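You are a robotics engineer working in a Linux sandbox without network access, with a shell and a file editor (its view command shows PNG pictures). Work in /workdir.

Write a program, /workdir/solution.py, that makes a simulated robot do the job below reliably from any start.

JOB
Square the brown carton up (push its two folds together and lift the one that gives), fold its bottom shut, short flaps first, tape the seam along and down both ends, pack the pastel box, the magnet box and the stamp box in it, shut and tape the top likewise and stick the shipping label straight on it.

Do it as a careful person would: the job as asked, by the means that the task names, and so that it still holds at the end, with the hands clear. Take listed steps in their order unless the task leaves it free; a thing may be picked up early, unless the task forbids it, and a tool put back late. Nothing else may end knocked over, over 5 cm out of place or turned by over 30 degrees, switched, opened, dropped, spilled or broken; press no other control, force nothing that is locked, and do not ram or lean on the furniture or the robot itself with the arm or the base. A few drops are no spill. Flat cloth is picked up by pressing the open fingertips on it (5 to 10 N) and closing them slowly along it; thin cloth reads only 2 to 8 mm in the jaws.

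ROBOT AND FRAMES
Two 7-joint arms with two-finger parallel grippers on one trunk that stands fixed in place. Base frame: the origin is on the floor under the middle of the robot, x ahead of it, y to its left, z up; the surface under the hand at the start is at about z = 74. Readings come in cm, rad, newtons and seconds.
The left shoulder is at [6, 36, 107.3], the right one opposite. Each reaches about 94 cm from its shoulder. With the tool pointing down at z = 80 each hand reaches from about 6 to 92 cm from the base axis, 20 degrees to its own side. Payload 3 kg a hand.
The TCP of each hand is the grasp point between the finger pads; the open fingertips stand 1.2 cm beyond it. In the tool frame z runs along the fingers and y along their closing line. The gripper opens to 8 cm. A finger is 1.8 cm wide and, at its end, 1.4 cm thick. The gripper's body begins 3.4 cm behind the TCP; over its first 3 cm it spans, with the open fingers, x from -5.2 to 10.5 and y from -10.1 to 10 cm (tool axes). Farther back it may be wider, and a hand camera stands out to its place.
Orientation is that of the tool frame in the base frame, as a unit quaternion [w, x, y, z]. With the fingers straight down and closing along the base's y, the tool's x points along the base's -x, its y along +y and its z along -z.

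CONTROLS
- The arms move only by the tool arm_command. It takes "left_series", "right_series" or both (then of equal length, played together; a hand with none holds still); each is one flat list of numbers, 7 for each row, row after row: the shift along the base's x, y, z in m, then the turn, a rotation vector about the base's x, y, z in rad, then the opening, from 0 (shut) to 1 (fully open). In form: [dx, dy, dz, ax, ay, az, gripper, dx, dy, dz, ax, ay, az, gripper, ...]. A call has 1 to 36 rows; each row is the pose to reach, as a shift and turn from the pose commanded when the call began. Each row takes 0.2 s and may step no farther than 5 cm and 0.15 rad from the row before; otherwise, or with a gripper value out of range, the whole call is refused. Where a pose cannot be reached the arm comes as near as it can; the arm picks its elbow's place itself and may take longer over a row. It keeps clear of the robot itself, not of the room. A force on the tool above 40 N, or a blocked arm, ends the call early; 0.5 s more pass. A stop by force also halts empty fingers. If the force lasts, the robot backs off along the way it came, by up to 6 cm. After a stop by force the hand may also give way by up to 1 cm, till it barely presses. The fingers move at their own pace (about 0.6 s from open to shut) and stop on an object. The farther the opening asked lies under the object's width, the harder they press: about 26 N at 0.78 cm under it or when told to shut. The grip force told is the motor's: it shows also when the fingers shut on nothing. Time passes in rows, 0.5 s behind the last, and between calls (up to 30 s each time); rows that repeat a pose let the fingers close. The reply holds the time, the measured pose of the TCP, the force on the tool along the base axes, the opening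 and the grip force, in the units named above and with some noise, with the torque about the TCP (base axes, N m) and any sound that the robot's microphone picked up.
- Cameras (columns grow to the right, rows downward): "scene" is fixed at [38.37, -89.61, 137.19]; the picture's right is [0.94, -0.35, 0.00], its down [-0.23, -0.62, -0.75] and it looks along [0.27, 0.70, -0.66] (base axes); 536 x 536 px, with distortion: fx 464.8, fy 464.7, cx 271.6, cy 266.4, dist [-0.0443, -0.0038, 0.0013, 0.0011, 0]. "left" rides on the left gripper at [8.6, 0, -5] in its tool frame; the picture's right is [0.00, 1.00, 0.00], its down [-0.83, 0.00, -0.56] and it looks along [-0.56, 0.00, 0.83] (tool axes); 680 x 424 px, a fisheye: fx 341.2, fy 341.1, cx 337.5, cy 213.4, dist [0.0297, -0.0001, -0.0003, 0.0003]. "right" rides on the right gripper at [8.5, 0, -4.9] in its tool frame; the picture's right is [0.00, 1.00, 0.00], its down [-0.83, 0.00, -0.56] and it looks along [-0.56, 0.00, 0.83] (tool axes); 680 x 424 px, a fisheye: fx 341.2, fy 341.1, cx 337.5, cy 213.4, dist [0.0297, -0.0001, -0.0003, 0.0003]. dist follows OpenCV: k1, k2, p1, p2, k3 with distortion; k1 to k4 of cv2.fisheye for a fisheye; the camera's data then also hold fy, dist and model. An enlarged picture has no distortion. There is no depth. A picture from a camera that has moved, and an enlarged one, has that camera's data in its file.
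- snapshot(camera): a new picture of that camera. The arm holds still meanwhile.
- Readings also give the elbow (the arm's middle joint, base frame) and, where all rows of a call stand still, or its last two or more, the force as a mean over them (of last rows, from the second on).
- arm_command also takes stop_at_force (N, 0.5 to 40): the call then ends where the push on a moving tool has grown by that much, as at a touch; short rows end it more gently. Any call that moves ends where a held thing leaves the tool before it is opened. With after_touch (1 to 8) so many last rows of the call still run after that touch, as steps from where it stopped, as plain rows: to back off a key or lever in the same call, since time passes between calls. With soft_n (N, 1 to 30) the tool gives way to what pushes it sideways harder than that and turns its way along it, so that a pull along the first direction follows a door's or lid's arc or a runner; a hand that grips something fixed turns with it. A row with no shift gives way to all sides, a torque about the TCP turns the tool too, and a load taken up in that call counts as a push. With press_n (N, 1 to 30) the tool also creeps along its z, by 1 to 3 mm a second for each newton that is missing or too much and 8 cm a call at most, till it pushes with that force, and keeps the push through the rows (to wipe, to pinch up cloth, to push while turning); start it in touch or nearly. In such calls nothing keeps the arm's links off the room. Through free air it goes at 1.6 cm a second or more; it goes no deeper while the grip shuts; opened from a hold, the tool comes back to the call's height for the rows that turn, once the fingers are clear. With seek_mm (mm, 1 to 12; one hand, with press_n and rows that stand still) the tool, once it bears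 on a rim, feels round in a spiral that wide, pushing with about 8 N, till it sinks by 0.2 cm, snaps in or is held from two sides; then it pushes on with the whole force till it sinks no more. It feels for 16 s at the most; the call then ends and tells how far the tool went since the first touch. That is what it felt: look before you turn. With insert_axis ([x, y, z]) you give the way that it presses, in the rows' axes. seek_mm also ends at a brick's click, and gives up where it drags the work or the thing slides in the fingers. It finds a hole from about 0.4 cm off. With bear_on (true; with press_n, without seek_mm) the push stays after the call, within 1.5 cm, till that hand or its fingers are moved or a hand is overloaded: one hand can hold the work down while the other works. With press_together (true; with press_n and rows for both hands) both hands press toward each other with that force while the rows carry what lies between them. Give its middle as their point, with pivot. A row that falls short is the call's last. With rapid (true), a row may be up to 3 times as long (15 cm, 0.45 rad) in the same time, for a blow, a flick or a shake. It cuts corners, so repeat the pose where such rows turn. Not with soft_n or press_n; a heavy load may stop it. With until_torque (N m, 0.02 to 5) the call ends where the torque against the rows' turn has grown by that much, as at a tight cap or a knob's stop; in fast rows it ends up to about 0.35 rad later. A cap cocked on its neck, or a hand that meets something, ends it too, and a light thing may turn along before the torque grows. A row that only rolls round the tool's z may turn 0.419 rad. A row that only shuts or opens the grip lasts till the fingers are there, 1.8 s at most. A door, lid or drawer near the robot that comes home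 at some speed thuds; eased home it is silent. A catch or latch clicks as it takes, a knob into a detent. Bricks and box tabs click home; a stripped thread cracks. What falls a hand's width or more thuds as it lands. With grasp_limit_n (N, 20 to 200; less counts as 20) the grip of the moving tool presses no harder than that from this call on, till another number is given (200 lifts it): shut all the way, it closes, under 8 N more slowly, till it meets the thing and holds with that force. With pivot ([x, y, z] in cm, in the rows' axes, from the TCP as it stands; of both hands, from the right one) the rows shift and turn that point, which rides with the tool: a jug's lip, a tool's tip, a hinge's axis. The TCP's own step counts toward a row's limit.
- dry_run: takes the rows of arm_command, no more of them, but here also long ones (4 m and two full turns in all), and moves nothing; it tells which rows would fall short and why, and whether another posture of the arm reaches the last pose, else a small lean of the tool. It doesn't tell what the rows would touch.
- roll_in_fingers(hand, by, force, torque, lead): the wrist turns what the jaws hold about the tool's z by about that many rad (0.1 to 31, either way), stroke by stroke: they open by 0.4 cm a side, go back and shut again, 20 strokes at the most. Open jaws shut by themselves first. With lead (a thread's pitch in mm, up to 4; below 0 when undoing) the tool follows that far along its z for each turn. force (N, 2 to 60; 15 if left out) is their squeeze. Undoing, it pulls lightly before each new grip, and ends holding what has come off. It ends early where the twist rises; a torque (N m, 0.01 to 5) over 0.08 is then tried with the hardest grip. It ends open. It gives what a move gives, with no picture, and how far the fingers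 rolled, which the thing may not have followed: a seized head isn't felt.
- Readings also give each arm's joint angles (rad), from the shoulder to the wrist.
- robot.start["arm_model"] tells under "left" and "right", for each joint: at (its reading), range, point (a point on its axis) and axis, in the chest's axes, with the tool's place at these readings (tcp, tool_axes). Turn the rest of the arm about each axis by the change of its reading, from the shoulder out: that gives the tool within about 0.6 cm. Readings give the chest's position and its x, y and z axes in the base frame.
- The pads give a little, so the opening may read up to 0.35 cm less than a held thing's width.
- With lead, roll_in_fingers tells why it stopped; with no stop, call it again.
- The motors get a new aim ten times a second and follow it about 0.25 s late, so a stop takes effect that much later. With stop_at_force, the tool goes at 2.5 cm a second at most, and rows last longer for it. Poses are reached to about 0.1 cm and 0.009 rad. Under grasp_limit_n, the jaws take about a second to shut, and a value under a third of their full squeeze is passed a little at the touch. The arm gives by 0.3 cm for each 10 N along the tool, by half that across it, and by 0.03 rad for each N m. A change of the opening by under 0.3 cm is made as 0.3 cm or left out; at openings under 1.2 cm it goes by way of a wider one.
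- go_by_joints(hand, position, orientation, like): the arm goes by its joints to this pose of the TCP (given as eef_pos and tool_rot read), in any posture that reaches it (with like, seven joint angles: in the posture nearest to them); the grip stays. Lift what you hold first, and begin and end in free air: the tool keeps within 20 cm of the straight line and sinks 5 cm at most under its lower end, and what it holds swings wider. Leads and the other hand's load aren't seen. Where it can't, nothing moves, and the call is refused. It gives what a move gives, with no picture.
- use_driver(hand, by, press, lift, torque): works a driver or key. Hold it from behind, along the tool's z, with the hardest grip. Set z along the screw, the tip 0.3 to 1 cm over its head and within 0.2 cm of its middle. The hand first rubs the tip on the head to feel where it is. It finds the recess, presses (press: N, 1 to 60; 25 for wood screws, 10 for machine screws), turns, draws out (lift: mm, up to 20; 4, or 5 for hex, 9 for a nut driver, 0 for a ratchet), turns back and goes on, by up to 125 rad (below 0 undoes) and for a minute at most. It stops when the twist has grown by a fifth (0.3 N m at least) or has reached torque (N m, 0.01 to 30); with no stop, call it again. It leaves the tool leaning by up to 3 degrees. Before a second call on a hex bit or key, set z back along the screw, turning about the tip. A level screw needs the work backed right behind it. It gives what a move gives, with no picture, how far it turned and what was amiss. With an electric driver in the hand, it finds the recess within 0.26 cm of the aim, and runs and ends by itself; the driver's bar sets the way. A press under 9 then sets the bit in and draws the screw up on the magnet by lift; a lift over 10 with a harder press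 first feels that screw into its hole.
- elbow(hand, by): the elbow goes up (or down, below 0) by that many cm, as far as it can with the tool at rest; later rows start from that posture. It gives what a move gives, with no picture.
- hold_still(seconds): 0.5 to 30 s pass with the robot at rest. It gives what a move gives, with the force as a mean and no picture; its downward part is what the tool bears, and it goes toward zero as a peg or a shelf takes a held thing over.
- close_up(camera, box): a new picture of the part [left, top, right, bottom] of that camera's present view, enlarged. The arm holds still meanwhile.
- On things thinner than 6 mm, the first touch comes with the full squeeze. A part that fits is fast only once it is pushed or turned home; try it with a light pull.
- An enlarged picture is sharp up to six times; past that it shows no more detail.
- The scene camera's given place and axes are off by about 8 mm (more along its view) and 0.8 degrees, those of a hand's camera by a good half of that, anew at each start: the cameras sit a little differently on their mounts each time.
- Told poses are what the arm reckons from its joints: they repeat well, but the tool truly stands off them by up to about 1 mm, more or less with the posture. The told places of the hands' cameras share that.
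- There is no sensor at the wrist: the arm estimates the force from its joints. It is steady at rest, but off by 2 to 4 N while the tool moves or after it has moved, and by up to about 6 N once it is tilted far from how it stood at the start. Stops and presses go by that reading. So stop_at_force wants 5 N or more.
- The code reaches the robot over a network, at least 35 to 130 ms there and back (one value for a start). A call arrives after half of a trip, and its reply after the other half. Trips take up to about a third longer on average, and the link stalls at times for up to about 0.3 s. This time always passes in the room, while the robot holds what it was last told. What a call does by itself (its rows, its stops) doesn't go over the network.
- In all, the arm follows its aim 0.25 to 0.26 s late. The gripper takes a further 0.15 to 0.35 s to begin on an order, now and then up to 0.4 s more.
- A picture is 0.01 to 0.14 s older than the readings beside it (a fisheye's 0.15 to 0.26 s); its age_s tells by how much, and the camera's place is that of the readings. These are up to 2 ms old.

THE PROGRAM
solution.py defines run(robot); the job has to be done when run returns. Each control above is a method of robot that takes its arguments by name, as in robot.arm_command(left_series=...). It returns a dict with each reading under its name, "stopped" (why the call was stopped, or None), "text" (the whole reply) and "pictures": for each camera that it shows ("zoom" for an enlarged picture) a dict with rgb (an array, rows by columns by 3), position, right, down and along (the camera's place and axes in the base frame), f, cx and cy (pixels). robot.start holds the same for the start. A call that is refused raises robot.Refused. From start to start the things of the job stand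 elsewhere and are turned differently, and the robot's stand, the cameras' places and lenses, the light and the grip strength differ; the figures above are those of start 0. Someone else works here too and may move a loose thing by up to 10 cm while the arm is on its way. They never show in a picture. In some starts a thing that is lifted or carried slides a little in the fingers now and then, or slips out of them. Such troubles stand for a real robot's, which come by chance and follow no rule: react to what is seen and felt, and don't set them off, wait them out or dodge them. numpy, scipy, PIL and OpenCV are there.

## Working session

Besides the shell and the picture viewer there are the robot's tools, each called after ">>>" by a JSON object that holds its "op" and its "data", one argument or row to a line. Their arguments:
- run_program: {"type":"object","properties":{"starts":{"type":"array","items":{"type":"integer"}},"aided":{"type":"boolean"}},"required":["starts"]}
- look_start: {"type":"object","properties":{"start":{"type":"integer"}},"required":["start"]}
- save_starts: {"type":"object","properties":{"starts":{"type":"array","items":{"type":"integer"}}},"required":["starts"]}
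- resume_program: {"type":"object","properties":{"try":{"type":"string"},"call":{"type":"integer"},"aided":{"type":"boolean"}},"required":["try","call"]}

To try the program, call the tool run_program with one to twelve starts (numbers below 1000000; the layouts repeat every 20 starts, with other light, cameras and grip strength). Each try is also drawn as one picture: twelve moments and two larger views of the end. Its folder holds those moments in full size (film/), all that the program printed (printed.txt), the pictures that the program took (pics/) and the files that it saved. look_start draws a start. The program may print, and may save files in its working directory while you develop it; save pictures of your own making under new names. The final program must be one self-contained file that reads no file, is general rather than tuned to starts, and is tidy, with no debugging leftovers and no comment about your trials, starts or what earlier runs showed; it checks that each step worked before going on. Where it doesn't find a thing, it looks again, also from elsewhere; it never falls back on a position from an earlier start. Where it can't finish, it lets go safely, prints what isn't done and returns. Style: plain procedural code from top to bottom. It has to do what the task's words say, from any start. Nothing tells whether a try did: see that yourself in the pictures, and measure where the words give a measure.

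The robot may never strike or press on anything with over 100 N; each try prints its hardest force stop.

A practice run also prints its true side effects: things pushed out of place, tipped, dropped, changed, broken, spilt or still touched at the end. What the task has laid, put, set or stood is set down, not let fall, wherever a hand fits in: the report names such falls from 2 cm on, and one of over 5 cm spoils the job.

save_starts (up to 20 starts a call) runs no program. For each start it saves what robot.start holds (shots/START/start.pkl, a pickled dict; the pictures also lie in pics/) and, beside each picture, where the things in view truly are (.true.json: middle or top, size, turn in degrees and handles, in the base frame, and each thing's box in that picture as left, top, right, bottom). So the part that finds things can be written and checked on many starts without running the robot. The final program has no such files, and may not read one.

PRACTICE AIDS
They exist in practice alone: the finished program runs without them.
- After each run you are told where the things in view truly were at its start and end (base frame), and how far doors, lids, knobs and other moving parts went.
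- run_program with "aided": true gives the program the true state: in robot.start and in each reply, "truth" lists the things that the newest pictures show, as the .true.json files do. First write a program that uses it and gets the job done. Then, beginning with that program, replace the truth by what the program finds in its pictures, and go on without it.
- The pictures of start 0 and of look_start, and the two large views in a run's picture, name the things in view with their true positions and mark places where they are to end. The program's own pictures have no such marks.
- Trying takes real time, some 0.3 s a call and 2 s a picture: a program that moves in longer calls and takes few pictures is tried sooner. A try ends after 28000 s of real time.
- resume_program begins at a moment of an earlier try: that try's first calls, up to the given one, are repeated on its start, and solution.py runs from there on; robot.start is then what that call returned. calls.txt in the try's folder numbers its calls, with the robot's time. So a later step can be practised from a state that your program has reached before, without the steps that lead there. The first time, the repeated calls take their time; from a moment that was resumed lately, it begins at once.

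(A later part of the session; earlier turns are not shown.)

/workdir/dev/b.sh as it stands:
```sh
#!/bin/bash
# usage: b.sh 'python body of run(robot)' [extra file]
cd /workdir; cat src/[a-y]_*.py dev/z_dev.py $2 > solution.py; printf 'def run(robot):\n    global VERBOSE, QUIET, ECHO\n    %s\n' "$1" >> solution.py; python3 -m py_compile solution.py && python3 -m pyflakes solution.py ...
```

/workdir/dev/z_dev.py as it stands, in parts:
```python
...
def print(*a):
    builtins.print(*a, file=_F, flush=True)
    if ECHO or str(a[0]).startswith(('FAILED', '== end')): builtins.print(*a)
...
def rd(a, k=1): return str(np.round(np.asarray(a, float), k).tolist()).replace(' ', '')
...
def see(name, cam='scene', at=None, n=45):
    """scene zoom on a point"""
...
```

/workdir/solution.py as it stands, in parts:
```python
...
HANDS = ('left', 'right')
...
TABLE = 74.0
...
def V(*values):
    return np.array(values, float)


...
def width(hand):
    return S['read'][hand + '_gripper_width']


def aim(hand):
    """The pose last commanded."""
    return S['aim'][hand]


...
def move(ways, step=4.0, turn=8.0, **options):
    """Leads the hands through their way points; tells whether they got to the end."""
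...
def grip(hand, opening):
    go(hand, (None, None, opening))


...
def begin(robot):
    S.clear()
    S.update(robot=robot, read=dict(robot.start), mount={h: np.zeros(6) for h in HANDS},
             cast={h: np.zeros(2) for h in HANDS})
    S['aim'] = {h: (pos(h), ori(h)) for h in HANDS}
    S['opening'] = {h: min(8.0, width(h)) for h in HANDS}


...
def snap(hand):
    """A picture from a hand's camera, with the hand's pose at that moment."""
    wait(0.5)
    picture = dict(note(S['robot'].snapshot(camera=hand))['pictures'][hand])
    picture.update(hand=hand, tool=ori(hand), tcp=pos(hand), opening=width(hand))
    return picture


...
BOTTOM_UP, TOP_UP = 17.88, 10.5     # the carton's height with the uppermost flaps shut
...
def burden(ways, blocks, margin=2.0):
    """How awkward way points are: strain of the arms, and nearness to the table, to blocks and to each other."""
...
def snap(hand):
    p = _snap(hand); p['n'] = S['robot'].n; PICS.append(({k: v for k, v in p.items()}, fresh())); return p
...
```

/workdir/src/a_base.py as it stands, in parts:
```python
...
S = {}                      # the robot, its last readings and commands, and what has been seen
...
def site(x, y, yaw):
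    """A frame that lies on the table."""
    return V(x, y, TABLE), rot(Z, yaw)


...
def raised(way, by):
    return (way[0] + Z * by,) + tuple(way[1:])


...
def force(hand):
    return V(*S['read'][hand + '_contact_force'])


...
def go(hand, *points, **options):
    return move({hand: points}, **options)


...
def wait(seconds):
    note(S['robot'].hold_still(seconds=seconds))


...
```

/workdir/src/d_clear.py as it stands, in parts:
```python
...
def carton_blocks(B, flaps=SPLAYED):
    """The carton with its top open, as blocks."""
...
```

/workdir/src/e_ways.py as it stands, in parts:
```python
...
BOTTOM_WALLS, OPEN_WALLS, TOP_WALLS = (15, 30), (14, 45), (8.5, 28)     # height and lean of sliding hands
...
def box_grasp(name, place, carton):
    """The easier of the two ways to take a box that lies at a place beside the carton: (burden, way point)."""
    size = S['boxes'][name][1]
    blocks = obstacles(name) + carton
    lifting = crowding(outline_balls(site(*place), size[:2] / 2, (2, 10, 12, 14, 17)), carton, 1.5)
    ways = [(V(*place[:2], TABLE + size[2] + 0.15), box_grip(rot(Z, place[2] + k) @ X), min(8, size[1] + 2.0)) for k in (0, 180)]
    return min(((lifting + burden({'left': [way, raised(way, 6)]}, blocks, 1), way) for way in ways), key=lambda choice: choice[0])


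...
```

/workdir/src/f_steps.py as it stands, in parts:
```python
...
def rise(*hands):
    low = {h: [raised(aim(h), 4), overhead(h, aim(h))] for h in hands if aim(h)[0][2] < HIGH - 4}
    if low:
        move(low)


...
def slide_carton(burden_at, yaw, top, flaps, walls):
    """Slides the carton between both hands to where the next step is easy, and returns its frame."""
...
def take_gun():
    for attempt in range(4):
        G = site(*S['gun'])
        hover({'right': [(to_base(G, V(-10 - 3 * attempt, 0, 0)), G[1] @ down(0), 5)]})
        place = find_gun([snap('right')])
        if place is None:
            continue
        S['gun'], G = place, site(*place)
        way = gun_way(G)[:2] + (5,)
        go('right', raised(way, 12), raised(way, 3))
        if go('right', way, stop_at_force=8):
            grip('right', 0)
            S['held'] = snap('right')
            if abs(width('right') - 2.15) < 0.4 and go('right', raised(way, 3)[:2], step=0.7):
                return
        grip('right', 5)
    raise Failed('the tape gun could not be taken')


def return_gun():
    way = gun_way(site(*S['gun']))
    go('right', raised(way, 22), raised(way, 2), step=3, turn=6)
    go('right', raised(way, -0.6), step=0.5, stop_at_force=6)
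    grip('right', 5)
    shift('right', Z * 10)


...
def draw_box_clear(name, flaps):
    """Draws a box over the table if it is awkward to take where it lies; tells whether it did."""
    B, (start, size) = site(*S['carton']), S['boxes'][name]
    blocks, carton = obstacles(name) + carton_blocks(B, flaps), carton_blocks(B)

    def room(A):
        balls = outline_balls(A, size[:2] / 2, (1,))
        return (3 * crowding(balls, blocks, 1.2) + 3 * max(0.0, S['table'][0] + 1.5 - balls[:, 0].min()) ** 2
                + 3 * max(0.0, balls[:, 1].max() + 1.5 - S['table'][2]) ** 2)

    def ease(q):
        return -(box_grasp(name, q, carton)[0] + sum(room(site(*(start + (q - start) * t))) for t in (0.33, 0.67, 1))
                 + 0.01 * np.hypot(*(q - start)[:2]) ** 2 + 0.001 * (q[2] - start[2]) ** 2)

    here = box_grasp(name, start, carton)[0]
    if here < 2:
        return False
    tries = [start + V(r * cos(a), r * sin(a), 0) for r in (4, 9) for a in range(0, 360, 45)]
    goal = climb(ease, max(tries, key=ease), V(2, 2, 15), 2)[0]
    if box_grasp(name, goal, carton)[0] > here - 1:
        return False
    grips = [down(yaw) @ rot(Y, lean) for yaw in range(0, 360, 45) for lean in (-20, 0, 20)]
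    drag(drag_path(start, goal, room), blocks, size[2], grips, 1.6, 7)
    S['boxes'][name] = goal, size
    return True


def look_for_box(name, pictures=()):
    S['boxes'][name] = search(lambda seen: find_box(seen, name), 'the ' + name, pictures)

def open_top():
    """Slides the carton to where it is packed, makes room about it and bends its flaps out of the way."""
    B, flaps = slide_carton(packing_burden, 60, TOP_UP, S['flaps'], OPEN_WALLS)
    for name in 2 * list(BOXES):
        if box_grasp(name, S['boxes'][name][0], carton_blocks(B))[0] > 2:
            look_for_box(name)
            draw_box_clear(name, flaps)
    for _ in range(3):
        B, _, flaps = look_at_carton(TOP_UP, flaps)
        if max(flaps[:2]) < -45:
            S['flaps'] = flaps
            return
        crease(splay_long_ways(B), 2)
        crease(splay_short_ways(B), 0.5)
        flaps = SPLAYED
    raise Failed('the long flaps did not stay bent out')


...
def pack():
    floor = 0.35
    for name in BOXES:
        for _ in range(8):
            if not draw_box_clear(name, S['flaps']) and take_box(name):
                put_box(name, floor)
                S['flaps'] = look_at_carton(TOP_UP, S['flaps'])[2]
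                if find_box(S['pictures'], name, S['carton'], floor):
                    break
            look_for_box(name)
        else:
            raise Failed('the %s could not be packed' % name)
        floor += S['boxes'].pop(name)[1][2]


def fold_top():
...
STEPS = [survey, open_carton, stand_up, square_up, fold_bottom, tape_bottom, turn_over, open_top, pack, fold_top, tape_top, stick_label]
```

```bash
cd /workdir; cat dev/z_dev.py; cat dev/h.py; cat dev/lg.sh; cat dev/sm.py
```

```text
# ================= development wrapper =================
import pickle, time, traceback, builtins
_F = open('log.txt', 'w'); ECHO = True
def print(*a):
    builtins.print(*a, file=_F, flush=True)
    if ECHO or str(a[0]).startswith(('FAILED', '== end')): builtins.print(*a)
_T = {}
class Spy:
    def __init__(self, robot, n):
        self.r, self.n, self.start, self.Refused = robot, n, robot.start, robot.Refused
    def __getattr__(self, name):
        def call(**kw):
            STATES[self.n] = pickle.dumps({k: v for k, v in S.items() if k not in ('robot', 'read', 'pictures', 'held', 'held2')})
            self.n += 1
            try: r = getattr(self.r, name)(**kw)
            except self.Refused as e:
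                print(f'   #{self.n} REFUSED {name} {str(e)[:150]}'); self.n -= 1; raise
            if name == 'snapshot': _T.update({t['name'].replace('brown carton ', ''): dict(t, n=self.n) for t in r.get('truth') or []})
            for t in r.get('truth') or []:
                if not t['name'].startswith('brown'):
                    c = V(*t['centre'], t['yaw'] / 10); old = WAS.setdefault(t['name'], c)
                    if np.abs(wrap((c - old) * 10) / 10)[3] > 0.4 or np.abs(c - old)[:3].max() > 0.35: print(f"   #{self.n} MOVED {t['name'][:10]} {rd(old[:3])}>{rd(c[:3])} yaw {old[3] * 10:.0f}>{t['yaw']:.0f} tilt {t['tilt']}"); WAS[t['name']] = c
            m = ' | '.join(l for l in r['text'].split('\n') if not l.startswith(('clock', 'left_', 'right_', 'chest')) and 'joints allow' not in l and 'stops so far' not in l and 'picture' not in l)
            if VERBOSE and name == 'arm_command' or (m and name != 'snapshot' and not ('as much as was asked' in m and QUIET)):
                print(f'   #{self.n} {name[:6]}', ' '.join(f"{h[0].upper()}{np.round(r[h + '_eef_pos'], 1).tolist()}F{np.round(r[h + '_contact_force']).astype(int).tolist()}w{r[h + '_gripper_width']:.1f}" for h in HANDS if h + '_series' in kw or kw.get('hand') == h).replace(' ', ''), m.replace('out of reach, approached as far as the arm can', 'OOR').replace('(the readings are from after the stop); the commanded pose is now the measured one', '')[:220])
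            return r
        return call
VERBOSE = False; QUIET = True
def rd(a, k=1): return str(np.round(np.asarray(a, float), k).tolist()).replace(' ', '')
def fresh(): return {k: t for k, t in _T.items() if t['n'] > S['robot'].n - 8}
def true_standing(yaw):
    T = fresh(); pv = {k: V(*t['pivot']) for k, t in T.items() if k.endswith('flap')}
    us = [V(*t['axis']) for k, t in T.items() if k.endswith('flap') and k.split()[0] in ('front', 'back')]
    u = us[0] * np.sign(us[0] @ V(cos(yaw), sin(yaw), 0))
    pv.update({k.replace('brown carton', 'front'): V(*t['centre']) for k, t in T.items() if k in ('brown carton', 'back wall', 'left wall', 'right wall')})
    m = {w: np.mean([p for k, p in pv.items() if k.startswith(w)], 0) for w in ('front', 'back', 'left', 'right') if any(k.startswith(w) for k in pv)}
    c = (m['front'] + m['back']) / 2 if 'front' in m and 'back' in m else (m['left'] + m['right']) / 2
    return V(c[0], c[1], azimuth(u))
def flaps_now():
    T = fresh()
    return ' '.join(e[0] + ':' + ','.join(f"{T[k]['now']:.0f}" if k in T else '?' for k in [f'{w} {e} flap' for w in ('front', 'back', 'left', 'right')]) for e in ('bottom', 'top')) + ' th' + ','.join(f"{T[k]['now']:.0f}" for k in ('right wall', 'left wall') if k in T)[:3]
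LOG = []; STATES = {}; PICS = []; WAS = {}
def _wrap(name, show):
    f = globals()[name]
    def g(*a, **k):
        t = time.process_time(); r = f(*a, **k)
        try: s = show(r, *a, **k)
        except Exception as e: s = f'{r} ({e!r})'[:150]
        if s: print(f"  #{S['robot'].n} {name}: {s}" + (f' {time.process_time() - t:.0f}s' if time.process_time() - t > 3 else ''))
        if name.startswith('find_') and a: LOG.append((name, [p['n'] for p in a[0]], a[1:], k, r, fresh()))
        return r
    globals()[name] = g
def _lying(r, *a):
    s = f'{rd(r[0])} fill {r[1]:.2f}'
    if 'brown carton' in fresh():
        t = fresh()['brown carton']; yaw = t['yaw'] + 90; c = V(*t['centre']) - rot(Z, yaw) @ Y * 7.5
        s += f" err {rd(r[0][:3] - V(c[0], c[1], yaw))} {flaps_now().split()[-1]}"
    return s
def _standing(r, *a):
    s = f'{rd(r[0][:3])}{rd(r[0][3:], 0)} fill {r[1]:.2f}'
    if fresh(): s += f' err {rd(r[0][:3] - true_standing(r[0][2]))} {flaps_now()}'
    return s
def _thing(name, dy, per):
    def show(r, pics, *a, **k):
        n = a[0] if name is None else name
        if r is None: return f'{n} NOT FOUND'
        q = r[0] if isinstance(r, tuple) else r; t = fresh().get(n) or (_T.get(n) if len(pics) > 4 else None)
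        return f'{n[:6]} {rd(q)}' + (f" err {rd([q[0] - t['centre'][0], q[1] - t['centre'][1], wrap(q[2] - t['yaw'] - dy, per)])} z{t['centre'][2]} tilt{t['tilt']}" if t else '')
    return show
_snap = snap
def snap(hand):
    p = _snap(hand); p['n'] = S['robot'].n; PICS.append(({k: v for k, v in p.items()}, fresh())); return p
_wrap('find_lying', _lying); _wrap('find_standing', _standing)
_wrap('find_gun', _thing('red tape gun', 0, 360)); _wrap('find_box', _thing(None, 0, 180)); _wrap('find_label', _thing('shipping label', 90, 360))
_wrap('find_sheet', lambda r, p, x, y, h: h > 8 and _thing('shipping label', 90, 180)(r, p))
_wrap('best_place', lambda r, *a: rd(r, 0)); _wrap('best_slide', lambda r, *a: rd(r[-1], 0))
def dev_run(robot, steps, resume=None, first=0, last=99, call=None):
    begin(robot); n = 0
    if call:
        S.update(pickle.loads(pickle.load(open(f'/workdir/runs/{resume}/states.pkl', 'rb'))[call])); n = call
    elif resume:
        old = pickle.load(open(f'/workdir/runs/{resume}/state{first}.pkl', 'rb')); n = old.pop('n'); S.update(old)
    S['robot'] = Spy(robot, n)
    try:
        for i, step in list(enumerate(steps))[first:last + 1]:
            print(f"== {i} {getattr(step, '__name__', '')} at call {S['robot'].n} t={S['read']['clock']:.0f}")
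            pickle.dump({**{k: v for k, v in S.items() if k not in ('robot', 'read', 'pictures')}, 'n': S['robot'].n}, open(f'state{i}.pkl', 'wb'))
            step()
        print(f"== end at call {S['robot'].n} t={S['read']['clock']:.0f}")
        pickle.dump({**{k: v for k, v in S.items() if k not in ('robot', 'read', 'pictures')}, 'n': S['robot'].n}, open(f'state{i + 1}.pkl', 'wb'))
    except Exception:
        tb = traceback.extract_tb(__import__('sys').exc_info()[2])
        print('FAILED at call', S['robot'].n, '>'.join(f.name for f in tb[1:]), traceback.format_exc().splitlines()[-1], tb[-1].line[:80] if tb[-1].name != 'need' else '')
        builtins.print(traceback.format_exc(), file=_F, flush=True)
    pickle.dump(STATES, open('states.pkl', 'wb'))
    pickle.dump((S['mount'], S['cast'], S.get('table'), LOG, PICS), open('log.pkl', 'wb'))
def see(name, cam='scene', at=None, n=45):
    """scene zoom on a point"""
    if at is not None:
        if 'scene' not in _T: _T['scene'] = dict(S['robot'].snapshot(camera='scene')['pictures']['scene'], n=-99)
        c = _T['scene']; d = at - c['position']; u, v = c['cx'] + c['f'] * (d @ c['right']) / (d @ c['along']), c['cy'] + c['f'] * (d @ c['down']) / (d @ c['along'])
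        u, v = np.clip([u, v], n, 535 - n)
        r = S['robot'].close_up(camera='scene', box=[int(u - n), int(v - n), int(u + n), int(v + n)]); im = r['pictures']['zoom']['rgb']
    else:
        r = S['robot'].snapshot(camera=cam); im = r['pictures'][cam]['rgb']
    note(r); SEEN.append(im); cv2.imwrite(f'see{len(SEEN):02}.png', im[..., ::-1])
    t = [t for t in r.get('truth') or [] if t['name'] == name]
    return t and (t[0]['centre'], t[0]['yaw'], t[0]['tilt'])
SEEN = []
import glob,pickle,json,time,sys
for _f in sorted(glob.glob('/workdir/src/[a-y]_*.py')): exec(compile(open(_f).read(),_f,'exec'))
def save(im,f='/workdir/pics/m.png'): cv2.imwrite(f,np.ascontiguousarray(np.clip(im,0,255).astype(np.uint8)[...,::-1] if im.ndim==3 else np.clip(im,0,255).astype(np.uint8)))
def tile(ims,cols):
    ims=list(ims)+[np.zeros_like(ims[0])]*(-len(ims)%cols)
    return np.vstack([np.hstack(ims[i:i+cols]) for i in range(0,len(ims),cols)])
def surveys():
    for f in sorted(glob.glob('/workdir/runs/04[78]*/survey.pkl')):
        n=int(f.split('start')[1].split('/')[0]); S.clear(); S['mount']={h:np.zeros(6) for h in HANDS}; S['cast']={h:np.zeros(2) for h in HANDS}
        pics=pickle.load(open(f,'rb')); T={t['name']:t for p in pics for t in p['truth']}
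        yield n,pics,T
def true_flat(T):
    t=T['brown carton']; yaw=t['yaw']+90; c=V(*t['centre'][:2],0)-rot(Z,yaw)@Y*7.5
    return V(c[0],c[1],yaw)
def true_place(t,dy=0): return V(*t['centre'][:2],t['yaw']+dy)
def err(a,b,per=360): return 'None' if a is None else '(%.2f %.2f %.1f)'%(a[0]-b[0],a[1]-b[1],wrap(a[2]-b[2],per))
def layout(n):
    T={}
    for c in ('left','right','scene'):
        d=json.load(open(f'/workdir/shots/{n%20}/pics/000_{c}.true.json'))
        d=d if isinstance(d,list) else d.get('things',d)
        T.update({t['name']:t for t in d})
    return T
_surveys=surveys
def surveys():
    for n,pics,T in _surveys(): yield n,pics,{**layout(n),**T}
def layouts():
    L=pickle.load(open('/workdir/dev/layouts.pkl','rb'))
    if L[3]['gun'] is None: L[3]['gun']=V(53,-56,10); L[4]['gun']=V(53,-66,10)
    L[17]['card']=V(86,-24,-6); L[7]['card']=V(90,-27,5); L[9]['card']=V(72,-28,-7)
    return L
def px(p): p=np.asarray(p); return np.stack([(42-p[...,1])*2.6,(102-p[...,0])*2.6],-1).astype(np.int32)
def draw(im,place,lo,hi,col,t=1):
    cv2.polylines(im,[px(to_base(site(*place),[(lo[0],lo[1],0),(hi[0],lo[1],0),(hi[0],hi[1],0),(lo[0],hi[1],0)]))],True,col,t)
def draw_layout(n,l):
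    im=np.full((240,300,3),255,np.uint8); cv2.putText(im,str(n),(4,16),0,0.5,(0,0,0),1)
    cv2.line(im,px(V(l['table'][0],42)).tolist(),px(V(l['table'][0],-80)).tolist(),(150,150,150))
    for s in (36,-36): cv2.circle(im,px(V(12,s)).tolist(),3,(0,0,0),-1)
    draw(im,l['card'],(0,-21),(16,21),(0,0,255)); draw(im,l['gun'],(-15.3,-2.9),(-2,-0.7),(255,0,0)); draw(im,l['gun'],(-3,-6.2),(15.3,6.2),(255,0,0))
    draw(im,l['flat'],-FLAT,FLAT,(160,110,50)); draw(im,l['label'],(-3.3,-6),(8.5,6),(0,0,0)); draw(im,l['label'],-LABEL,LABEL,(120,120,120))
    for b,c in zip(BOXES,((0,160,160),(200,180,0),(150,0,200))): draw(im,l[b],-V(*BOXES[b][1])/2,V(*BOXES[b][1])/2,c,2)
    cv2.rectangle(im,(0,0),(299,239),(0,0,0)); return im
def use_layout(l):
    S.update(table=l['table'],card=l['card'],gun=l['gun'],label=l['label'],boxes={b:(l[b],BOXES[b][1]) for b in BOXES})
def load_log(run):
    S['mount'],S['cast'],S['table'],L,P=pickle.load(open(glob.glob(f'/workdir/runs/{run}*/log.pkl')[0],'rb'))
    S['P']={p['n']:dict(p,truth=t) for p,t in P}
    return [(l[0],[S['P'][n] for n in l[1]])+l[2:] for l in L]
def crop(p,c,half=9,n=240,im=None):
    uv=project(p,V(*c)); r=int(half*p['f']/np.linalg.norm(V(*c)-p['position']))
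    M=np.float32([[n/2/r,0,n/2-uv[0]*n/2/r],[0,n/2/r,n/2-uv[1]*n/2/r]])
    return cv2.warpAffine(p['rgb'] if im is None else im,M,(n,n))
def ev_im(e): return np.dstack([np.clip(-e,0,1)*200,np.clip(e,0,1)*255,e*0]).astype(np.uint8)
#!/bin/bash
# condensed log: lg.sh run [from-step]
f=$(ls -d /workdir/runs/$1 /workdir/runs/$1* 2>/dev/null | awk "{print length, \$0}" | sort -n | head -1 | cut -d" " -f2)/log.txt
awk -v s="${2:-0}" -v e="${3:-99}" '/^== [0-9]/{on=($2>=s && $2<=e)} on' $f | grep -v "heard: rip\|^  File\|^    [a-z~^]\|^Traceback\|^     " | sed 's/find_standing/fs/; s/the commanded pose is now the measured one//; s/out of reach, approached as far as the arm can/OOR/; s/\.0\b//g; s/(1 is at the shoulder)//; s/(the readings are from after the stop).*//' | cut -c1-190
import sys,glob,cv2,numpy as np
fs=sorted(glob.glob(f'/workdir/runs/{sys.argv[1]}*/see*.png')); w=int(sys.argv[2]) if len(sys.argv)>2 else 300; cols=1200//w
ims=[cv2.imread(f) for f in fs]; h=max(int(w*i.shape[0]/i.shape[1]) for i in ims)
out=[]
for k,i in enumerate(ims):
    i=cv2.resize(i,(w,int(w*i.shape[0]/i.shape[1])),interpolation=cv2.INTER_AREA); c=np.zeros((h,w,3),np.uint8); c[:len(i)]=i; cv2.putText(c,str(k+1),(3,15),0,0.55,(0,0,255),2); out.append(c)
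out+=[out[0]*0]*(-len(out)%cols); cv2.imwrite('/workdir/pics/m.png',np.vstack([np.hstack(out[i:i+cols]) for i in range(0,len(out),cols)]))
```

```bash
cd /workdir; dev/lg.sh 061_start12 7 8 | head -50; sed -n 318,328p runs/061_start12/calls.txt | cut -c1-250
```

```text
== 7 open_top at call 266 t=456
  #266 best_slide: [50,-26,48]
  #284 fs: [50.4,-26.3,49.1][90,1,-2,2,-2] fill 0.99 err [0.2,0.2,1.2] b:?,?,92,? t:1,1,0,-0 th88,
  #290 fs: [50.3,-26.3,48.7][90,1,1,0,-2] fill 0.99 err [0.1,0.2,0.9] b:?,?,92,? t:1,1,0,-0 th88,
   #301 REFUSED go_by_joints it found no way there; nothing moved
  #317 fs: [50.3,-26.3,47.2][90,-68,-67,-12,-16] fill 0.98 err [0.1,0,1] b:?,?,92,? t:-70,-69,-16,-16 th88,
== 8 pack at call 317 t=541
  #323 find_box: pastel [35.8,8.7,103] err [-0.1,-0,0] z75.3 tilt0
  #335 find_box: pastel [35.8,8.6,102.5] err [-0.1,-0.1,-0.5] z75.3 tilt0
  #342 find_box: pastel [35.8,8.8,102.5] err [-0.1,0.1,-0.5] z75.3 tilt0
  #354 find_box: pastel [35.9,8.7,102] err [-0,-0,-1] z75.3 tilt0
  #361 find_box: pastel [35.8,8.8,103] err [-0.1,0.1,0] z75.3 tilt0
  #373 find_box: pastel [35.8,8.7,102.5] err [-0.1,-0,-0.5] z75.3 tilt0
  #380 find_box: pastel [35.8,8.7,102.2] err [-0.1,0,-0.8] z75.3 tilt0
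  #392 find_box: pastel [35.8,8.7,103] err [-0.1,-0,0] z75.3 tilt0
  #399 find_box: pastel [35.8,8.8,102.8] err [-0.1,0.1,-0.2] z75.3 tilt0
  #411 find_box: pastel [35.8,8.7,102.2] err [-0.1,-0,-0.8] z75.3 tilt0
  #418 find_box: pastel [35.8,8.8,102.5] err [-0.1,0.1,-0.5] z75.3 tilt0
  #430 find_box: pastel [35.8,8.7,102.5] err [-0.1,0,-0.5] z75.3 tilt0
  #437 find_box: pastel [35.8,8.8,102.5] err [-0.1,0.1,-0.5] z75.3 tilt0
  #449 find_box: pastel [35.8,8.8,102] err [-0.1,0.1,-1] z75.3 tilt0
  #456 find_box: pastel [35.8,8.8,102.5] err [-0.1,0.1,-0.5] z75.3 tilt0
  #468 find_box: pastel [35.9,8.7,102.2] err [-0,-0,-0.8] z75.3 tilt0
FAILED at call 468 pack <run_path>.Failed: the pastel box could not be packed raise Failed('the %s could not be packed' % name)
<run_path>.Failed: the pastel box could not be packed

318 545.7 s go_by_joints
319 546.5 s arm_command
320 547.6 s arm_command
321 549.1 s arm_command
322 550.2 s hold_still
323 550.3 s snapshot
324 552.2 s arm_command
325 554.5 s arm_command
326 555.4 s arm_command
327 557.8 s arm_command
328 563.7 s go_by_joints
```

```bash
cd /workdir; cat > dev/x.py <<'EOF'
def x1():
    name='pastel box'
    place, size = S['boxes'][name]
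    carton = carton_blocks(site(*S['carton']), S['flaps'])
    b, way = box_grasp(name, place, carton)
    print('burden', b, rd(way[0]), rd(way[1][:,2],2), rd(way[1][:,0],2), way[2], 'label', rd(S['label']), {k: rd(v[0]) for k,v in S['boxes'].items()})
    go('left', raised(way, 4))
    print(S['read']['left_joint angles'], S['read']['left_elbow'])
    wait(0.5); print(force('left'))
    for up in (3,2,1.2,0.6,0.3,0):
        go('left', raised(way, up), step=0.5)
    wait(0.5); print(force('left'))
    see(name, at=way[0], n=60)
    see(name, 'left')
    go('left', raised(way, 4))
    go('left', way, stop_at_force=8)
EOF
dev/b.sh 'VERBOSE=True; dev_run(robot,[x1],"061_start12",call=323)' dev/x.py
```

```text
(no output)
```

>>> {"op": "resume_program", "data": {
  "try": "061_start12",
  "call": 323,
  "aided": true
}}

```text
start 12: the program ran to its end; ended at 564 s after 14 calls; force stops 0; side effects: parcel label is still touched; picture: runs/064_start12/film.png
truly, at the start (base frame, cm): brown carton middle [45.3, -21.1, 74.2], turned -91.0 degrees; pastel box middle [35.9, 8.7, 75.3], turned -77.0 degrees; brown carton inside top [40.8, -21.0, 81.8], turned -91.0 degrees; magnet box middle [46.0, -1.3, 75.6], turned 80.0 degrees; stamp box middle [59.0, -2.4, 75.8], turned 85.0 degrees; shipping label middle [51.2, 12.8, 81.5], turned -90.0 degrees; brown carton back top flap middle [53.8, -36.3, 75.1], turned to 0.0 degrees (shut 90.0, open 0.0); brown carton back wall middle [44.9, -36.1, 75.1], turned to 178.0 degrees (shut 90.0, open 0.0); carton leaflet middle [76.6, -24.3, 87.3], turned -90.0 degrees; brown carton right wall middle [44.9, -39.6, 74.4], turned to 2.0 degrees (shut 90.0, open 0.0); brown carton front top flap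 middle [54.1, -21.3, 74.2], turned to 0.0 degrees (shut 90.0, open 0.0); brown carton left top flap middle [53.8, -17.8, 74.8], turned to 0.0 degrees (shut 90.0, open 0.0); label feeder middle [53.8, 12.8, 77.7], turned -90.0 degrees; brown carton left wall middle [45.3, -17.6, 74.8], turned to 2.0 degrees (shut 90.0, open 0.0); brown carton back bottom flap middle [36.1, -35.9, 75.1], turned to 0.0 degrees (shut 90.0, open 0.0); brown carton right bottom flap middle [36.4, -39.4, 74.4], turned to -0.0 degrees (shut 90.0, open 0.0)
truly, at the end (base frame, cm): brown carton middle [44.4, -21.2, 79.2], turned 46.0 degrees; pastel box middle [35.9, 8.7, 75.3], turned -77.0 degrees; brown carton inside top [50.0, -26.5, 74.8], turned 46.0 degrees; magnet box middle [46.0, -1.3, 75.6], turned 80.0 degrees; stamp box middle [59.0, -1.9, 75.8], turned 86.0 degrees; shipping label middle [51.2, 12.8, 81.5], turned -90.0 degrees; label feeder middle [53.8, 12.8, 77.7], turned -90.0 degrees; brown carton left top flap middle [41.8, -35.2, 87.6], turned to -16.3 degrees (shut 90.0, open 0.0); brown carton front top flap middle [41.8, -18.7, 85.6], turned to -69.9 degrees (shut 90.0, open 0.0); brown carton back top flap middle [58.5, -33.8, 85.7], turned to -69.4 degrees (shut 90.0, open 0.0); red tape gun middle [48.1, -60.4, 76.9], turned 10.0 degrees; brown carton front bottom flap middle [47.2, -23.8, 74.2], turned to 90.3 degrees (shut 90.0, open 0.0); brown carton right wall middle [57.9, -18.2, 79.2], turned to 87.5 degrees (shut 90.0, open 0.0); brown carton left wall middle [42.5, -34.4, 79.2], turned to 87.5 degrees (shut 90.0, open 0.0); brown carton right bottom flap middle [55.4, -21.0, 74.8], turned to 93.1 degrees (shut 90.0, open 0.0); brown carton right top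 flap middle [58.6, -17.4, 87.6], turned to -16.1 degrees (shut 90.0, open 0.0)
truly, parts that move: brown carton back top flap turns from 90 (shut) to 0 (open) degrees: 0 at the start, -123.9 to 3.1 on the way, -69.4 at the end; brown carton back wall turns from 90 (shut) to 0 (open) degrees: 178 at the start, 71 to 178 on the way, 92.5 at the end; brown carton right wall turns from 90 (shut) to 0 (open) degrees: 2 at the start, 2 to 109 on the way, 87.5 at the end; brown carton front top flap turns from 90 (shut) to 0 (open) degrees: 0 at the start, -124.8 to 3.3 on the way, -69.9 at the end; brown carton left top flap turns from 90 (shut) to 0 (open) degrees: 0 at the start, -36.7 to 0.1 on the way, -16.3 at the end; brown carton left wall turns from 90 (shut) to 0 (open) degrees: 2 at the start, 2 to 109 on the way, 87.5 at the end; brown carton back bottom flap turns from 90 (shut) to 0 (open) degrees: 0 at the start, -1.7 to 90.5 on the way, 90.1 at the end; brown carton right bottom flap turns from 90 (shut) to 0 (open) degrees: -0 at the start, -0.4 to 162.5 on the way, 93.1 at the end
== 0 x1 at call 323 t=550
burden 1.0371331721671844 [35.8,8.7,76.8] [0.06,-0.25,-0.97] [0.22,-0.94,0.26] 6.8 label [51.2,12.9,0.4] {'pastel box': '[35.8,8.7,103.0]', 'magnet box': '[46.0,-1.3,80.0]', 'stamp box': '[59.1,-2.4,86.5]'}
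   #324 arm_co L[35.8,8.6,80.8]F[1,-1,0]w6.8 
[2.852, -0.4, -2.443, 2.67, -1.244, 0.035, -2.896] [24.89, 36.09, 133.99]
[ 0.5 -1.2  0.1]
   #326 arm_co L[35.8,8.7,79.7]F[1,-1,1]w6.8 
   #327 arm_co L[35.8,8.7,78.7]F[1,-2,0]w6.8 
   #328 arm_co L[35.8,8.7,77.9]F[1,-1,1]w6.8 
   #329 arm_co L[35.8,8.7,77.4]F[1,-1,1]w6.8 
   #330 arm_co L[35.8,8.7,77.1]F[0,-2,2]w6.8 
   #331 arm_co L[35.8,8.7,76.8]F[-3,-2,2]w6.8 
[-2.4 -1.6  0.8]
   #334 close_  4.43 times; it has an f, cx and cy of its own
   #336 arm_co L[35.9,8.7,80.8]F[0,0,-1]w6.8 
   #337 arm_co L[35.8,8.7,77.2]F[0,0,-2]w6.8 stopped in row 1 (left hand): the force on the tool changed by as much as was asked; the commanded pose now lies on the row's line, as far along as the tool got
== end at call 337 t=564
```

```bash
cd /workdir; python3 dev/sm.py 064 600
```

```text
(no output)
```

View /workdir/pics/m.png

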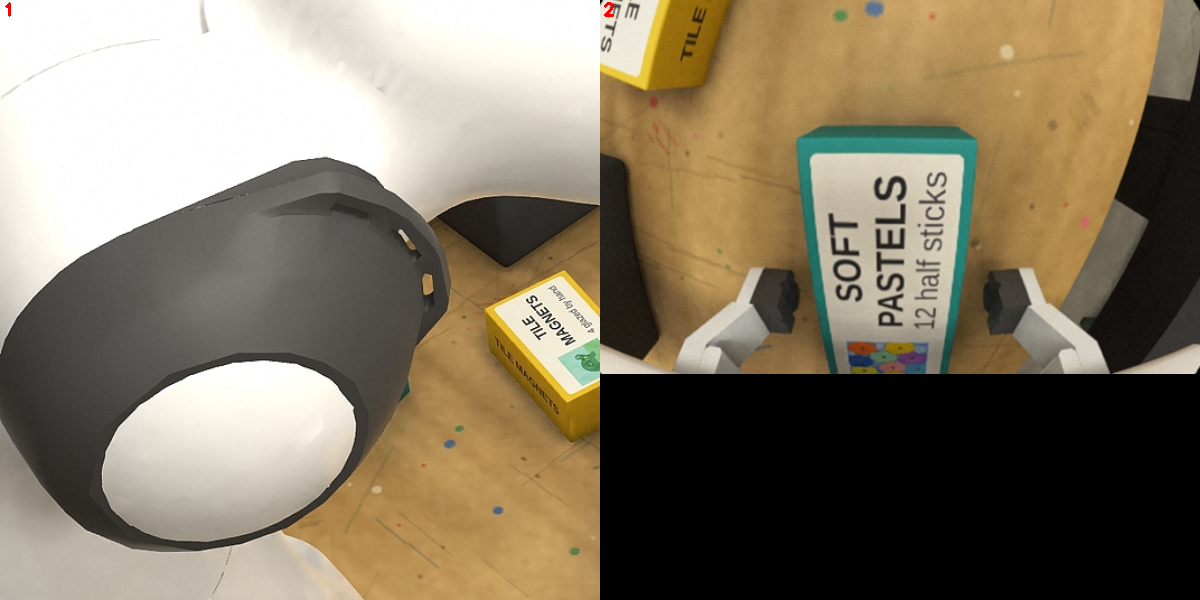

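```bash
cd /workdir; for d in runs/061*; do echo $d $(stat -c '%y' $d/state0.pkl | cut -c12-19) $(stat -c '%y' $d/log.pkl | cut -c12-19) $(tail -1 $d/calls.txt); done; du -sh runs; df -h /workdir | tail -1; dev/lg.sh 061_start3 | cut -c1-170
```

```text
runs/061_start1 12:13:53 12:46:43 621 1064.8 s snapshot
runs/061_start12 12:13:53 12:36:30 468 818.5 s snapshot
runs/061_start2 12:13:53 12:26:18 236 389.0 s arm_command
runs/061_start3 12:13:53 12:45:49 612 1023.9 s snapshot
1.1G	runs
/dev/vda        252G  2.5G   79G   4% /
== 0 survey at call 0 t=0
  #23 find_gun: red ta [52.8,-55.5,10.2] err [-0.1,0.1,0.2] z76.9 tilt0
  #23 find_label: shippi [69,11,-3.4] err [-0,-0.2,-0.4] z81.5 tilt0
  #23 find_box: pastel [57.2,16.7,80.5] err [0.1,-0.1,-0.5] z75.3 tilt0
  #23 find_box: magnet [59.2,0.9,-1.5] err [0.1,-0.1,-0.5] z75.6 tilt0
  #23 find_box: stamp  [70.8,-4.3,144] err [0,-0.1,-1] z75.8 tilt0
== 1 open_carton at call 23 t=26
  #30 find_lying: [47.5,-22.2,12.5,1.1] fill 0.99 err [-0.1,0,0.5] th2,2
  #30 best_place: [54,-25,-2]
  #47 find_lying: [54.1,-25.1,1.4,1.5] fill 0.99 err [-0.1,0,-0.6] th2,2
  #47 best_place: [55,-25,-2]
  #61 find_lying: [54.1,-25.5,1.8,60.2] fill 0.98
== 2 stand_up at call 61 t=100
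  #61 best_place: [56,-24,80]
== 3 square_up at call 71 t=121
  #79 fs: [55.9,-23.4,80][66,1,-1,-14,-1] fill 0.98 err [-0.1,0.1,-0.3] b:0,-0,0,-0 t:?,?,0,-0 th67,
  #97 fs: [55.7,-23.4,80.5][86,2,-1,-5,-1] fill 0.98 err [-0.2,0.1,-0.3] b:0,-0,-1,-0 t:?,?,0,-0 th89,
  #97 best_place: [57,-23,60]
  #115 fs: [56.7,-23.4,61][88,-1,0,-3,-3] fill 0.99 err [0,-0,0.4] b:0,-0,-1,-1 t:?,?,0,-0 th91,
  #115 best_place: [57,-23,60]
== 4 fold_bottom at call 115 t=185
  #133 fs: [56.7,-23.4,61][90,0,2,90,90] fill 0.98 err [0,-0.1,0.4] b:0,-0,96,96 t:?,?,0,-0 th90,
  #133 best_slide: [57,-23,18]
  #150 fs: [56.7,-23.5,18.7][90,-0,1,90,90] fill 0.98 err [0.1,-0.1,0.1] b:1,1,96,96 t:0,0,?,? th89,
== 5 tape_bottom at call 150 t=245
  #171 find_gun: red ta [52.8,-55.5,10]
   #199 arm_co R[35.9,-30.6,122.4]F[0,-1,-8]w2.2 heard: snap
  #213 fs: [57.7,-23,20.4][90,95,81,90,85] fill 0.95 err [0.2,0.1,0.5] b:90,90,96,96 t:1,1,?,? th87,
== 6 turn_over at call 213 t=358
  #213 best_slide: [58,-23,4]
  #227 fs: [56.9,-23,1.6][90,78,90,80,90] fill 0.96 err [0.1,-0.1,-2.4] b:90,90,96,96 t:1,1,?,? th87,
  #251 fs: [56.8,-22.7,1.6][90,2,1,2,1] fill 0.98 err [0.1,-0.2,1.1] b:90,?,?,? t:0,1,0,-0 th88,
== 7 open_top at call 251 t=425
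  #251 best_slide: [57,-25,56]
   #260 arm_co L[47.2,-18.4,89.3]F[-4,1,2]w8.0R[66.2,-31,89.5]F[0,-1,0]w8 left hand OOR: row 2 (row 2: the arm would meet the other arm; short by 0.5 cm and 0 rad) | stop
   #261 arm_co L[47.2,-18.4,90]F[-3,0,3]w8.0R[66.2,-30.8,90.3]F[0,-1,1]w8 left hand OOR: row 2 (row 2: the arm would meet the other arm; short by 3.4 cm and 0 rad) | stop
  #269 fs: [58.2,-25.4,52.8][90,3,1,0,-1] fill 0.99 err [0,0.1,0.9] b:?,?,93,92 t:2,1,0,-0 th88,
  #277 find_box: pastel [57.2,16.8,80] err [0.1,0,-1] z75.3 tilt0
  #294 fs: [58.2,-25.4,52.5][90,2,0,0,-1] fill 0.99 err [0,0.1,0.7] b:?,?,93,92 t:2,1,0,-0 th88,
   #304 REFUSED go_by_joints it found no way there; nothing moved
  #320 fs: [58.1,-25.4,50.5][90,-69,-65,-15,-13] fill 0.98 err [-0,-0.1,0.3] b:?,?,92,92 t:-70,-68,-16,-16 th88,
== 8 pack at call 320 t=541
  #326 find_box: pastel [57.1,17.8,80.2] err [0,-0.1,-0.8] z75.3 tilt0
  #335 find_box: pastel [57.2,17.7,80] err [0.1,-0.1,-1] z75.3 tilt0
   #340 arm_co L[57.2,17.7,77.8]F[-2,1,0]w1.6 stopped in row 3 (left hand): the force on the tool passed its limit at 40 N 
  #351 find_box: pastel [57.2,20.2,80.2] err [0.1,-0.1,0.2] z75.3 tilt0
  #358 find_box: pastel [57.2,20.3,80] err [0.1,0,0] z75.3 tilt0
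  #364 fs: [58,-25.4,50.3][90,-69,-67,-13,-19] fill 0.99 err [-0.1,-0.1,0] b:?,?,92,? t:-70,-68,-16,-16 th88,
  #378 fs: [58.1,-25.4,50.5][90,-69,-65,-15,-14] fill 0.85 err [-0,-0.1,0.3] b:?,?,92,92 t:-70,-68,-16,-16 th88,
  #378 find_box: pastel [58.1,-25.5,140.5] err [-0.2,0.1,-0.5] z75.7 tilt0
  #384 find_box: magnet [59.2,1,-2] err [0.1,0,-1] z75.6 tilt0
  #390 fs: [58,-25.3,50.3][90,-69,-68,-17,-18] fill 0.88 err [-0.1,-0,0] b:90,90,?,92 t:-70,-68,-16,-16 th88,
  #404 fs: [58.1,-25.4,50.8][90,-68,-65,-16,-12] fill 0.82 err [-0,-0.1,0.5] b:?,?,92,92 t:-70,-68,-16,-16 th88,
  #404 find_box: magnet [58,-25.6,140.2] err [-0.4,0.1,-0.8] z78.6 tilt0
  #410 find_box: stamp  [70.8,-4.2,144.5] err [0,-0,-0.5] z75.8 tilt0
  #416 fs: [58.1,-25.5,50.3][90,-68,-67,-11,-18] fill 0.84 err [-0,-0.2,0] b:90,90,?,92 t:-70,-68,-16,-16 th88
  #429 fs: [58.1,-25.3,50.8][90,-68,-66,-14,-13] fill 0.76 err [-0,-0,0.5] b:?,?,92,92 t:-70,-68,-16,-16 th88,
  #429 find_box: stamp  [58.3,-25.6,146] err [0,0,5] z82 tilt0
== 9 fold_top at call 429 t=714
  #447 fs: [58,-25.3,50.4][90,-68,-67,90,90] fill 0.83 err [0,-0.1,0.1] b:?,?,92,92 t:-70,-68,95,96 th88,
  #464 fs: [58,-25.3,50.5][90,32,32,90,90] fill 0.95 err [-0.1,0,0.3] b:?,?,92,92 t:31,34,95,95 th88,
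  #464 best_slide: [57,-24,18]
  #481 fs: [56.7,-24,19.4][90,31,31,90,90] fill 0.98 err [-0.1,-0.2,1.3] b:90,?,?,? t:31,34,95,95 th88,
== 10 tape_top at call 481 t=805
  #502 find_gun: red ta [52.8,-55.4,9.9]
   #531 arm_co R[36.1,-31.4,115.1]F[0,-2,-9]w2.2 heard: snap
  #545 fs: [58.4,-23.2,21.4][90,88,85,90,85] fill 0.99 err [-0.1,-0.2,1.5] b:90,?,?,? t:90,90,95,95 th88,
== 11 stick_label at call 545 t=914
  #545 best_slide: [58,-23,0]
  #559 fs: [58.5,-23.2,0.9][90,78,80,90,90] fill 0.98 err [-0.1,-0,0.9] b:90,90,?,? t:90,90,95,95 th88
  #564 find_label: shippi [69,11.1,-2.6] err [0,-0.1,0.4] z81.5 tilt0
  #586 fs: [58.2,-23.1,0.9][90,74,81,90,90] fill 0.65 err [-0,-0,0.9] b:90,?,?,? t:90,90,95,95 th88,
  #586 find_sheet: shippi [58.1,-19.9,0.6] err [-0,-0,-0.4] z84.5 tilt0
  #612 fs: [40.2,-23.9,13.4][90,76,66,90,82] fill 0.67 err [0.3,0.2,0.7] b:?,?,?,92 t:90,90,95,95 th87
  #612 find_sheet: shippi [39,-20.9,12.8] err [0,0.1,-0.2] z84.5 tilt0
== end at call 612 t=1024
```

```bash
cd /workdir; python3 - <<'EOF'
import re
p='src/e_ways.py'; s=open(p).read()
s=s.replace("burden({'left': [way, raised(way, 6)]}, blocks, 1), way)","burden({'left': [way, raised(way, 6)]}, blocks, S['caution']), way)")
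open(p,'w').write(s)
p='src/f_steps.py'; s=open(p).read()
s=s.replace("""    B, flaps = slide_carton(packing_burden, 60, TOP_UP, S['flaps'], OPEN_WALLS)
""","""    B, flaps = slide_carton(packing_burden, 60, TOP_UP, S['flaps'], OPEN_WALLS)
    S['caution'] = 1.7
""")
s=s.replace("""            return True
    grip('left', way[2])
    return False
""","""            return True
    grip('left', way[2])
    S['caution'] += 0.5
    return False
""")
s=s.replace("""        floor += S['boxes'].pop(name)[1][2]
""","""        floor += S['boxes'].pop(name)[1][2]
        S['caution'] = 1.7
""")
s=s.replace("""            S['held'] = snap('right')
""","""            S['held'] = snap('right')
""")
s+='''

def let_go():
    """Sets down what the hands still hold and takes them clear of the work."""
    if S['opening']['right'] == 0 and width('right') > 1.5:
        rise('right')
        return_gun()
    shut = [h for h in HANDS if S['opening'][h] == 0]
    if shut:
        move({h: [(V(*aim(h)[0][:2], TABLE + 2),)] for h in shut}, stop_at_force=8)
        move({h: [(None, None, 7)] for h in shut})
    rise(*HANDS)
'''
open(p,'w').write(s)
open('src/z_run.py','w').write('''

def run(robot):
    begin(robot)
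    for done, step in enumerate(STEPS):
        try:
            step()
        except (Failed, robot.Refused) as trouble:
            print('Stopped: %s. Not done: %s.' % (trouble, ', '.join(s.__name__.replace('_', ' ') for s in STEPS[done:])))
            break
    else:
        print('The carton is packed, taped and labelled.')
    try:
        let_go()
    except robot.Refused as trouble:
        print('The hands could not be taken clear: %s' % trouble)
''')
EOF
cat > dev/final.sh <<'EOF'
#!/bin/bash
cd /workdir; cat src/[a-z]_*.py > solution.py; python3 -m py_compile solution.py && python3 -m pyflakes solution.py 2>/dev/null | head; wc -l solution.py
EOF
chmod +x dev/final.sh; dev/b.sh 'ECHO=False; dev_run(robot,STEPS)'
```

```text
(no output)
```

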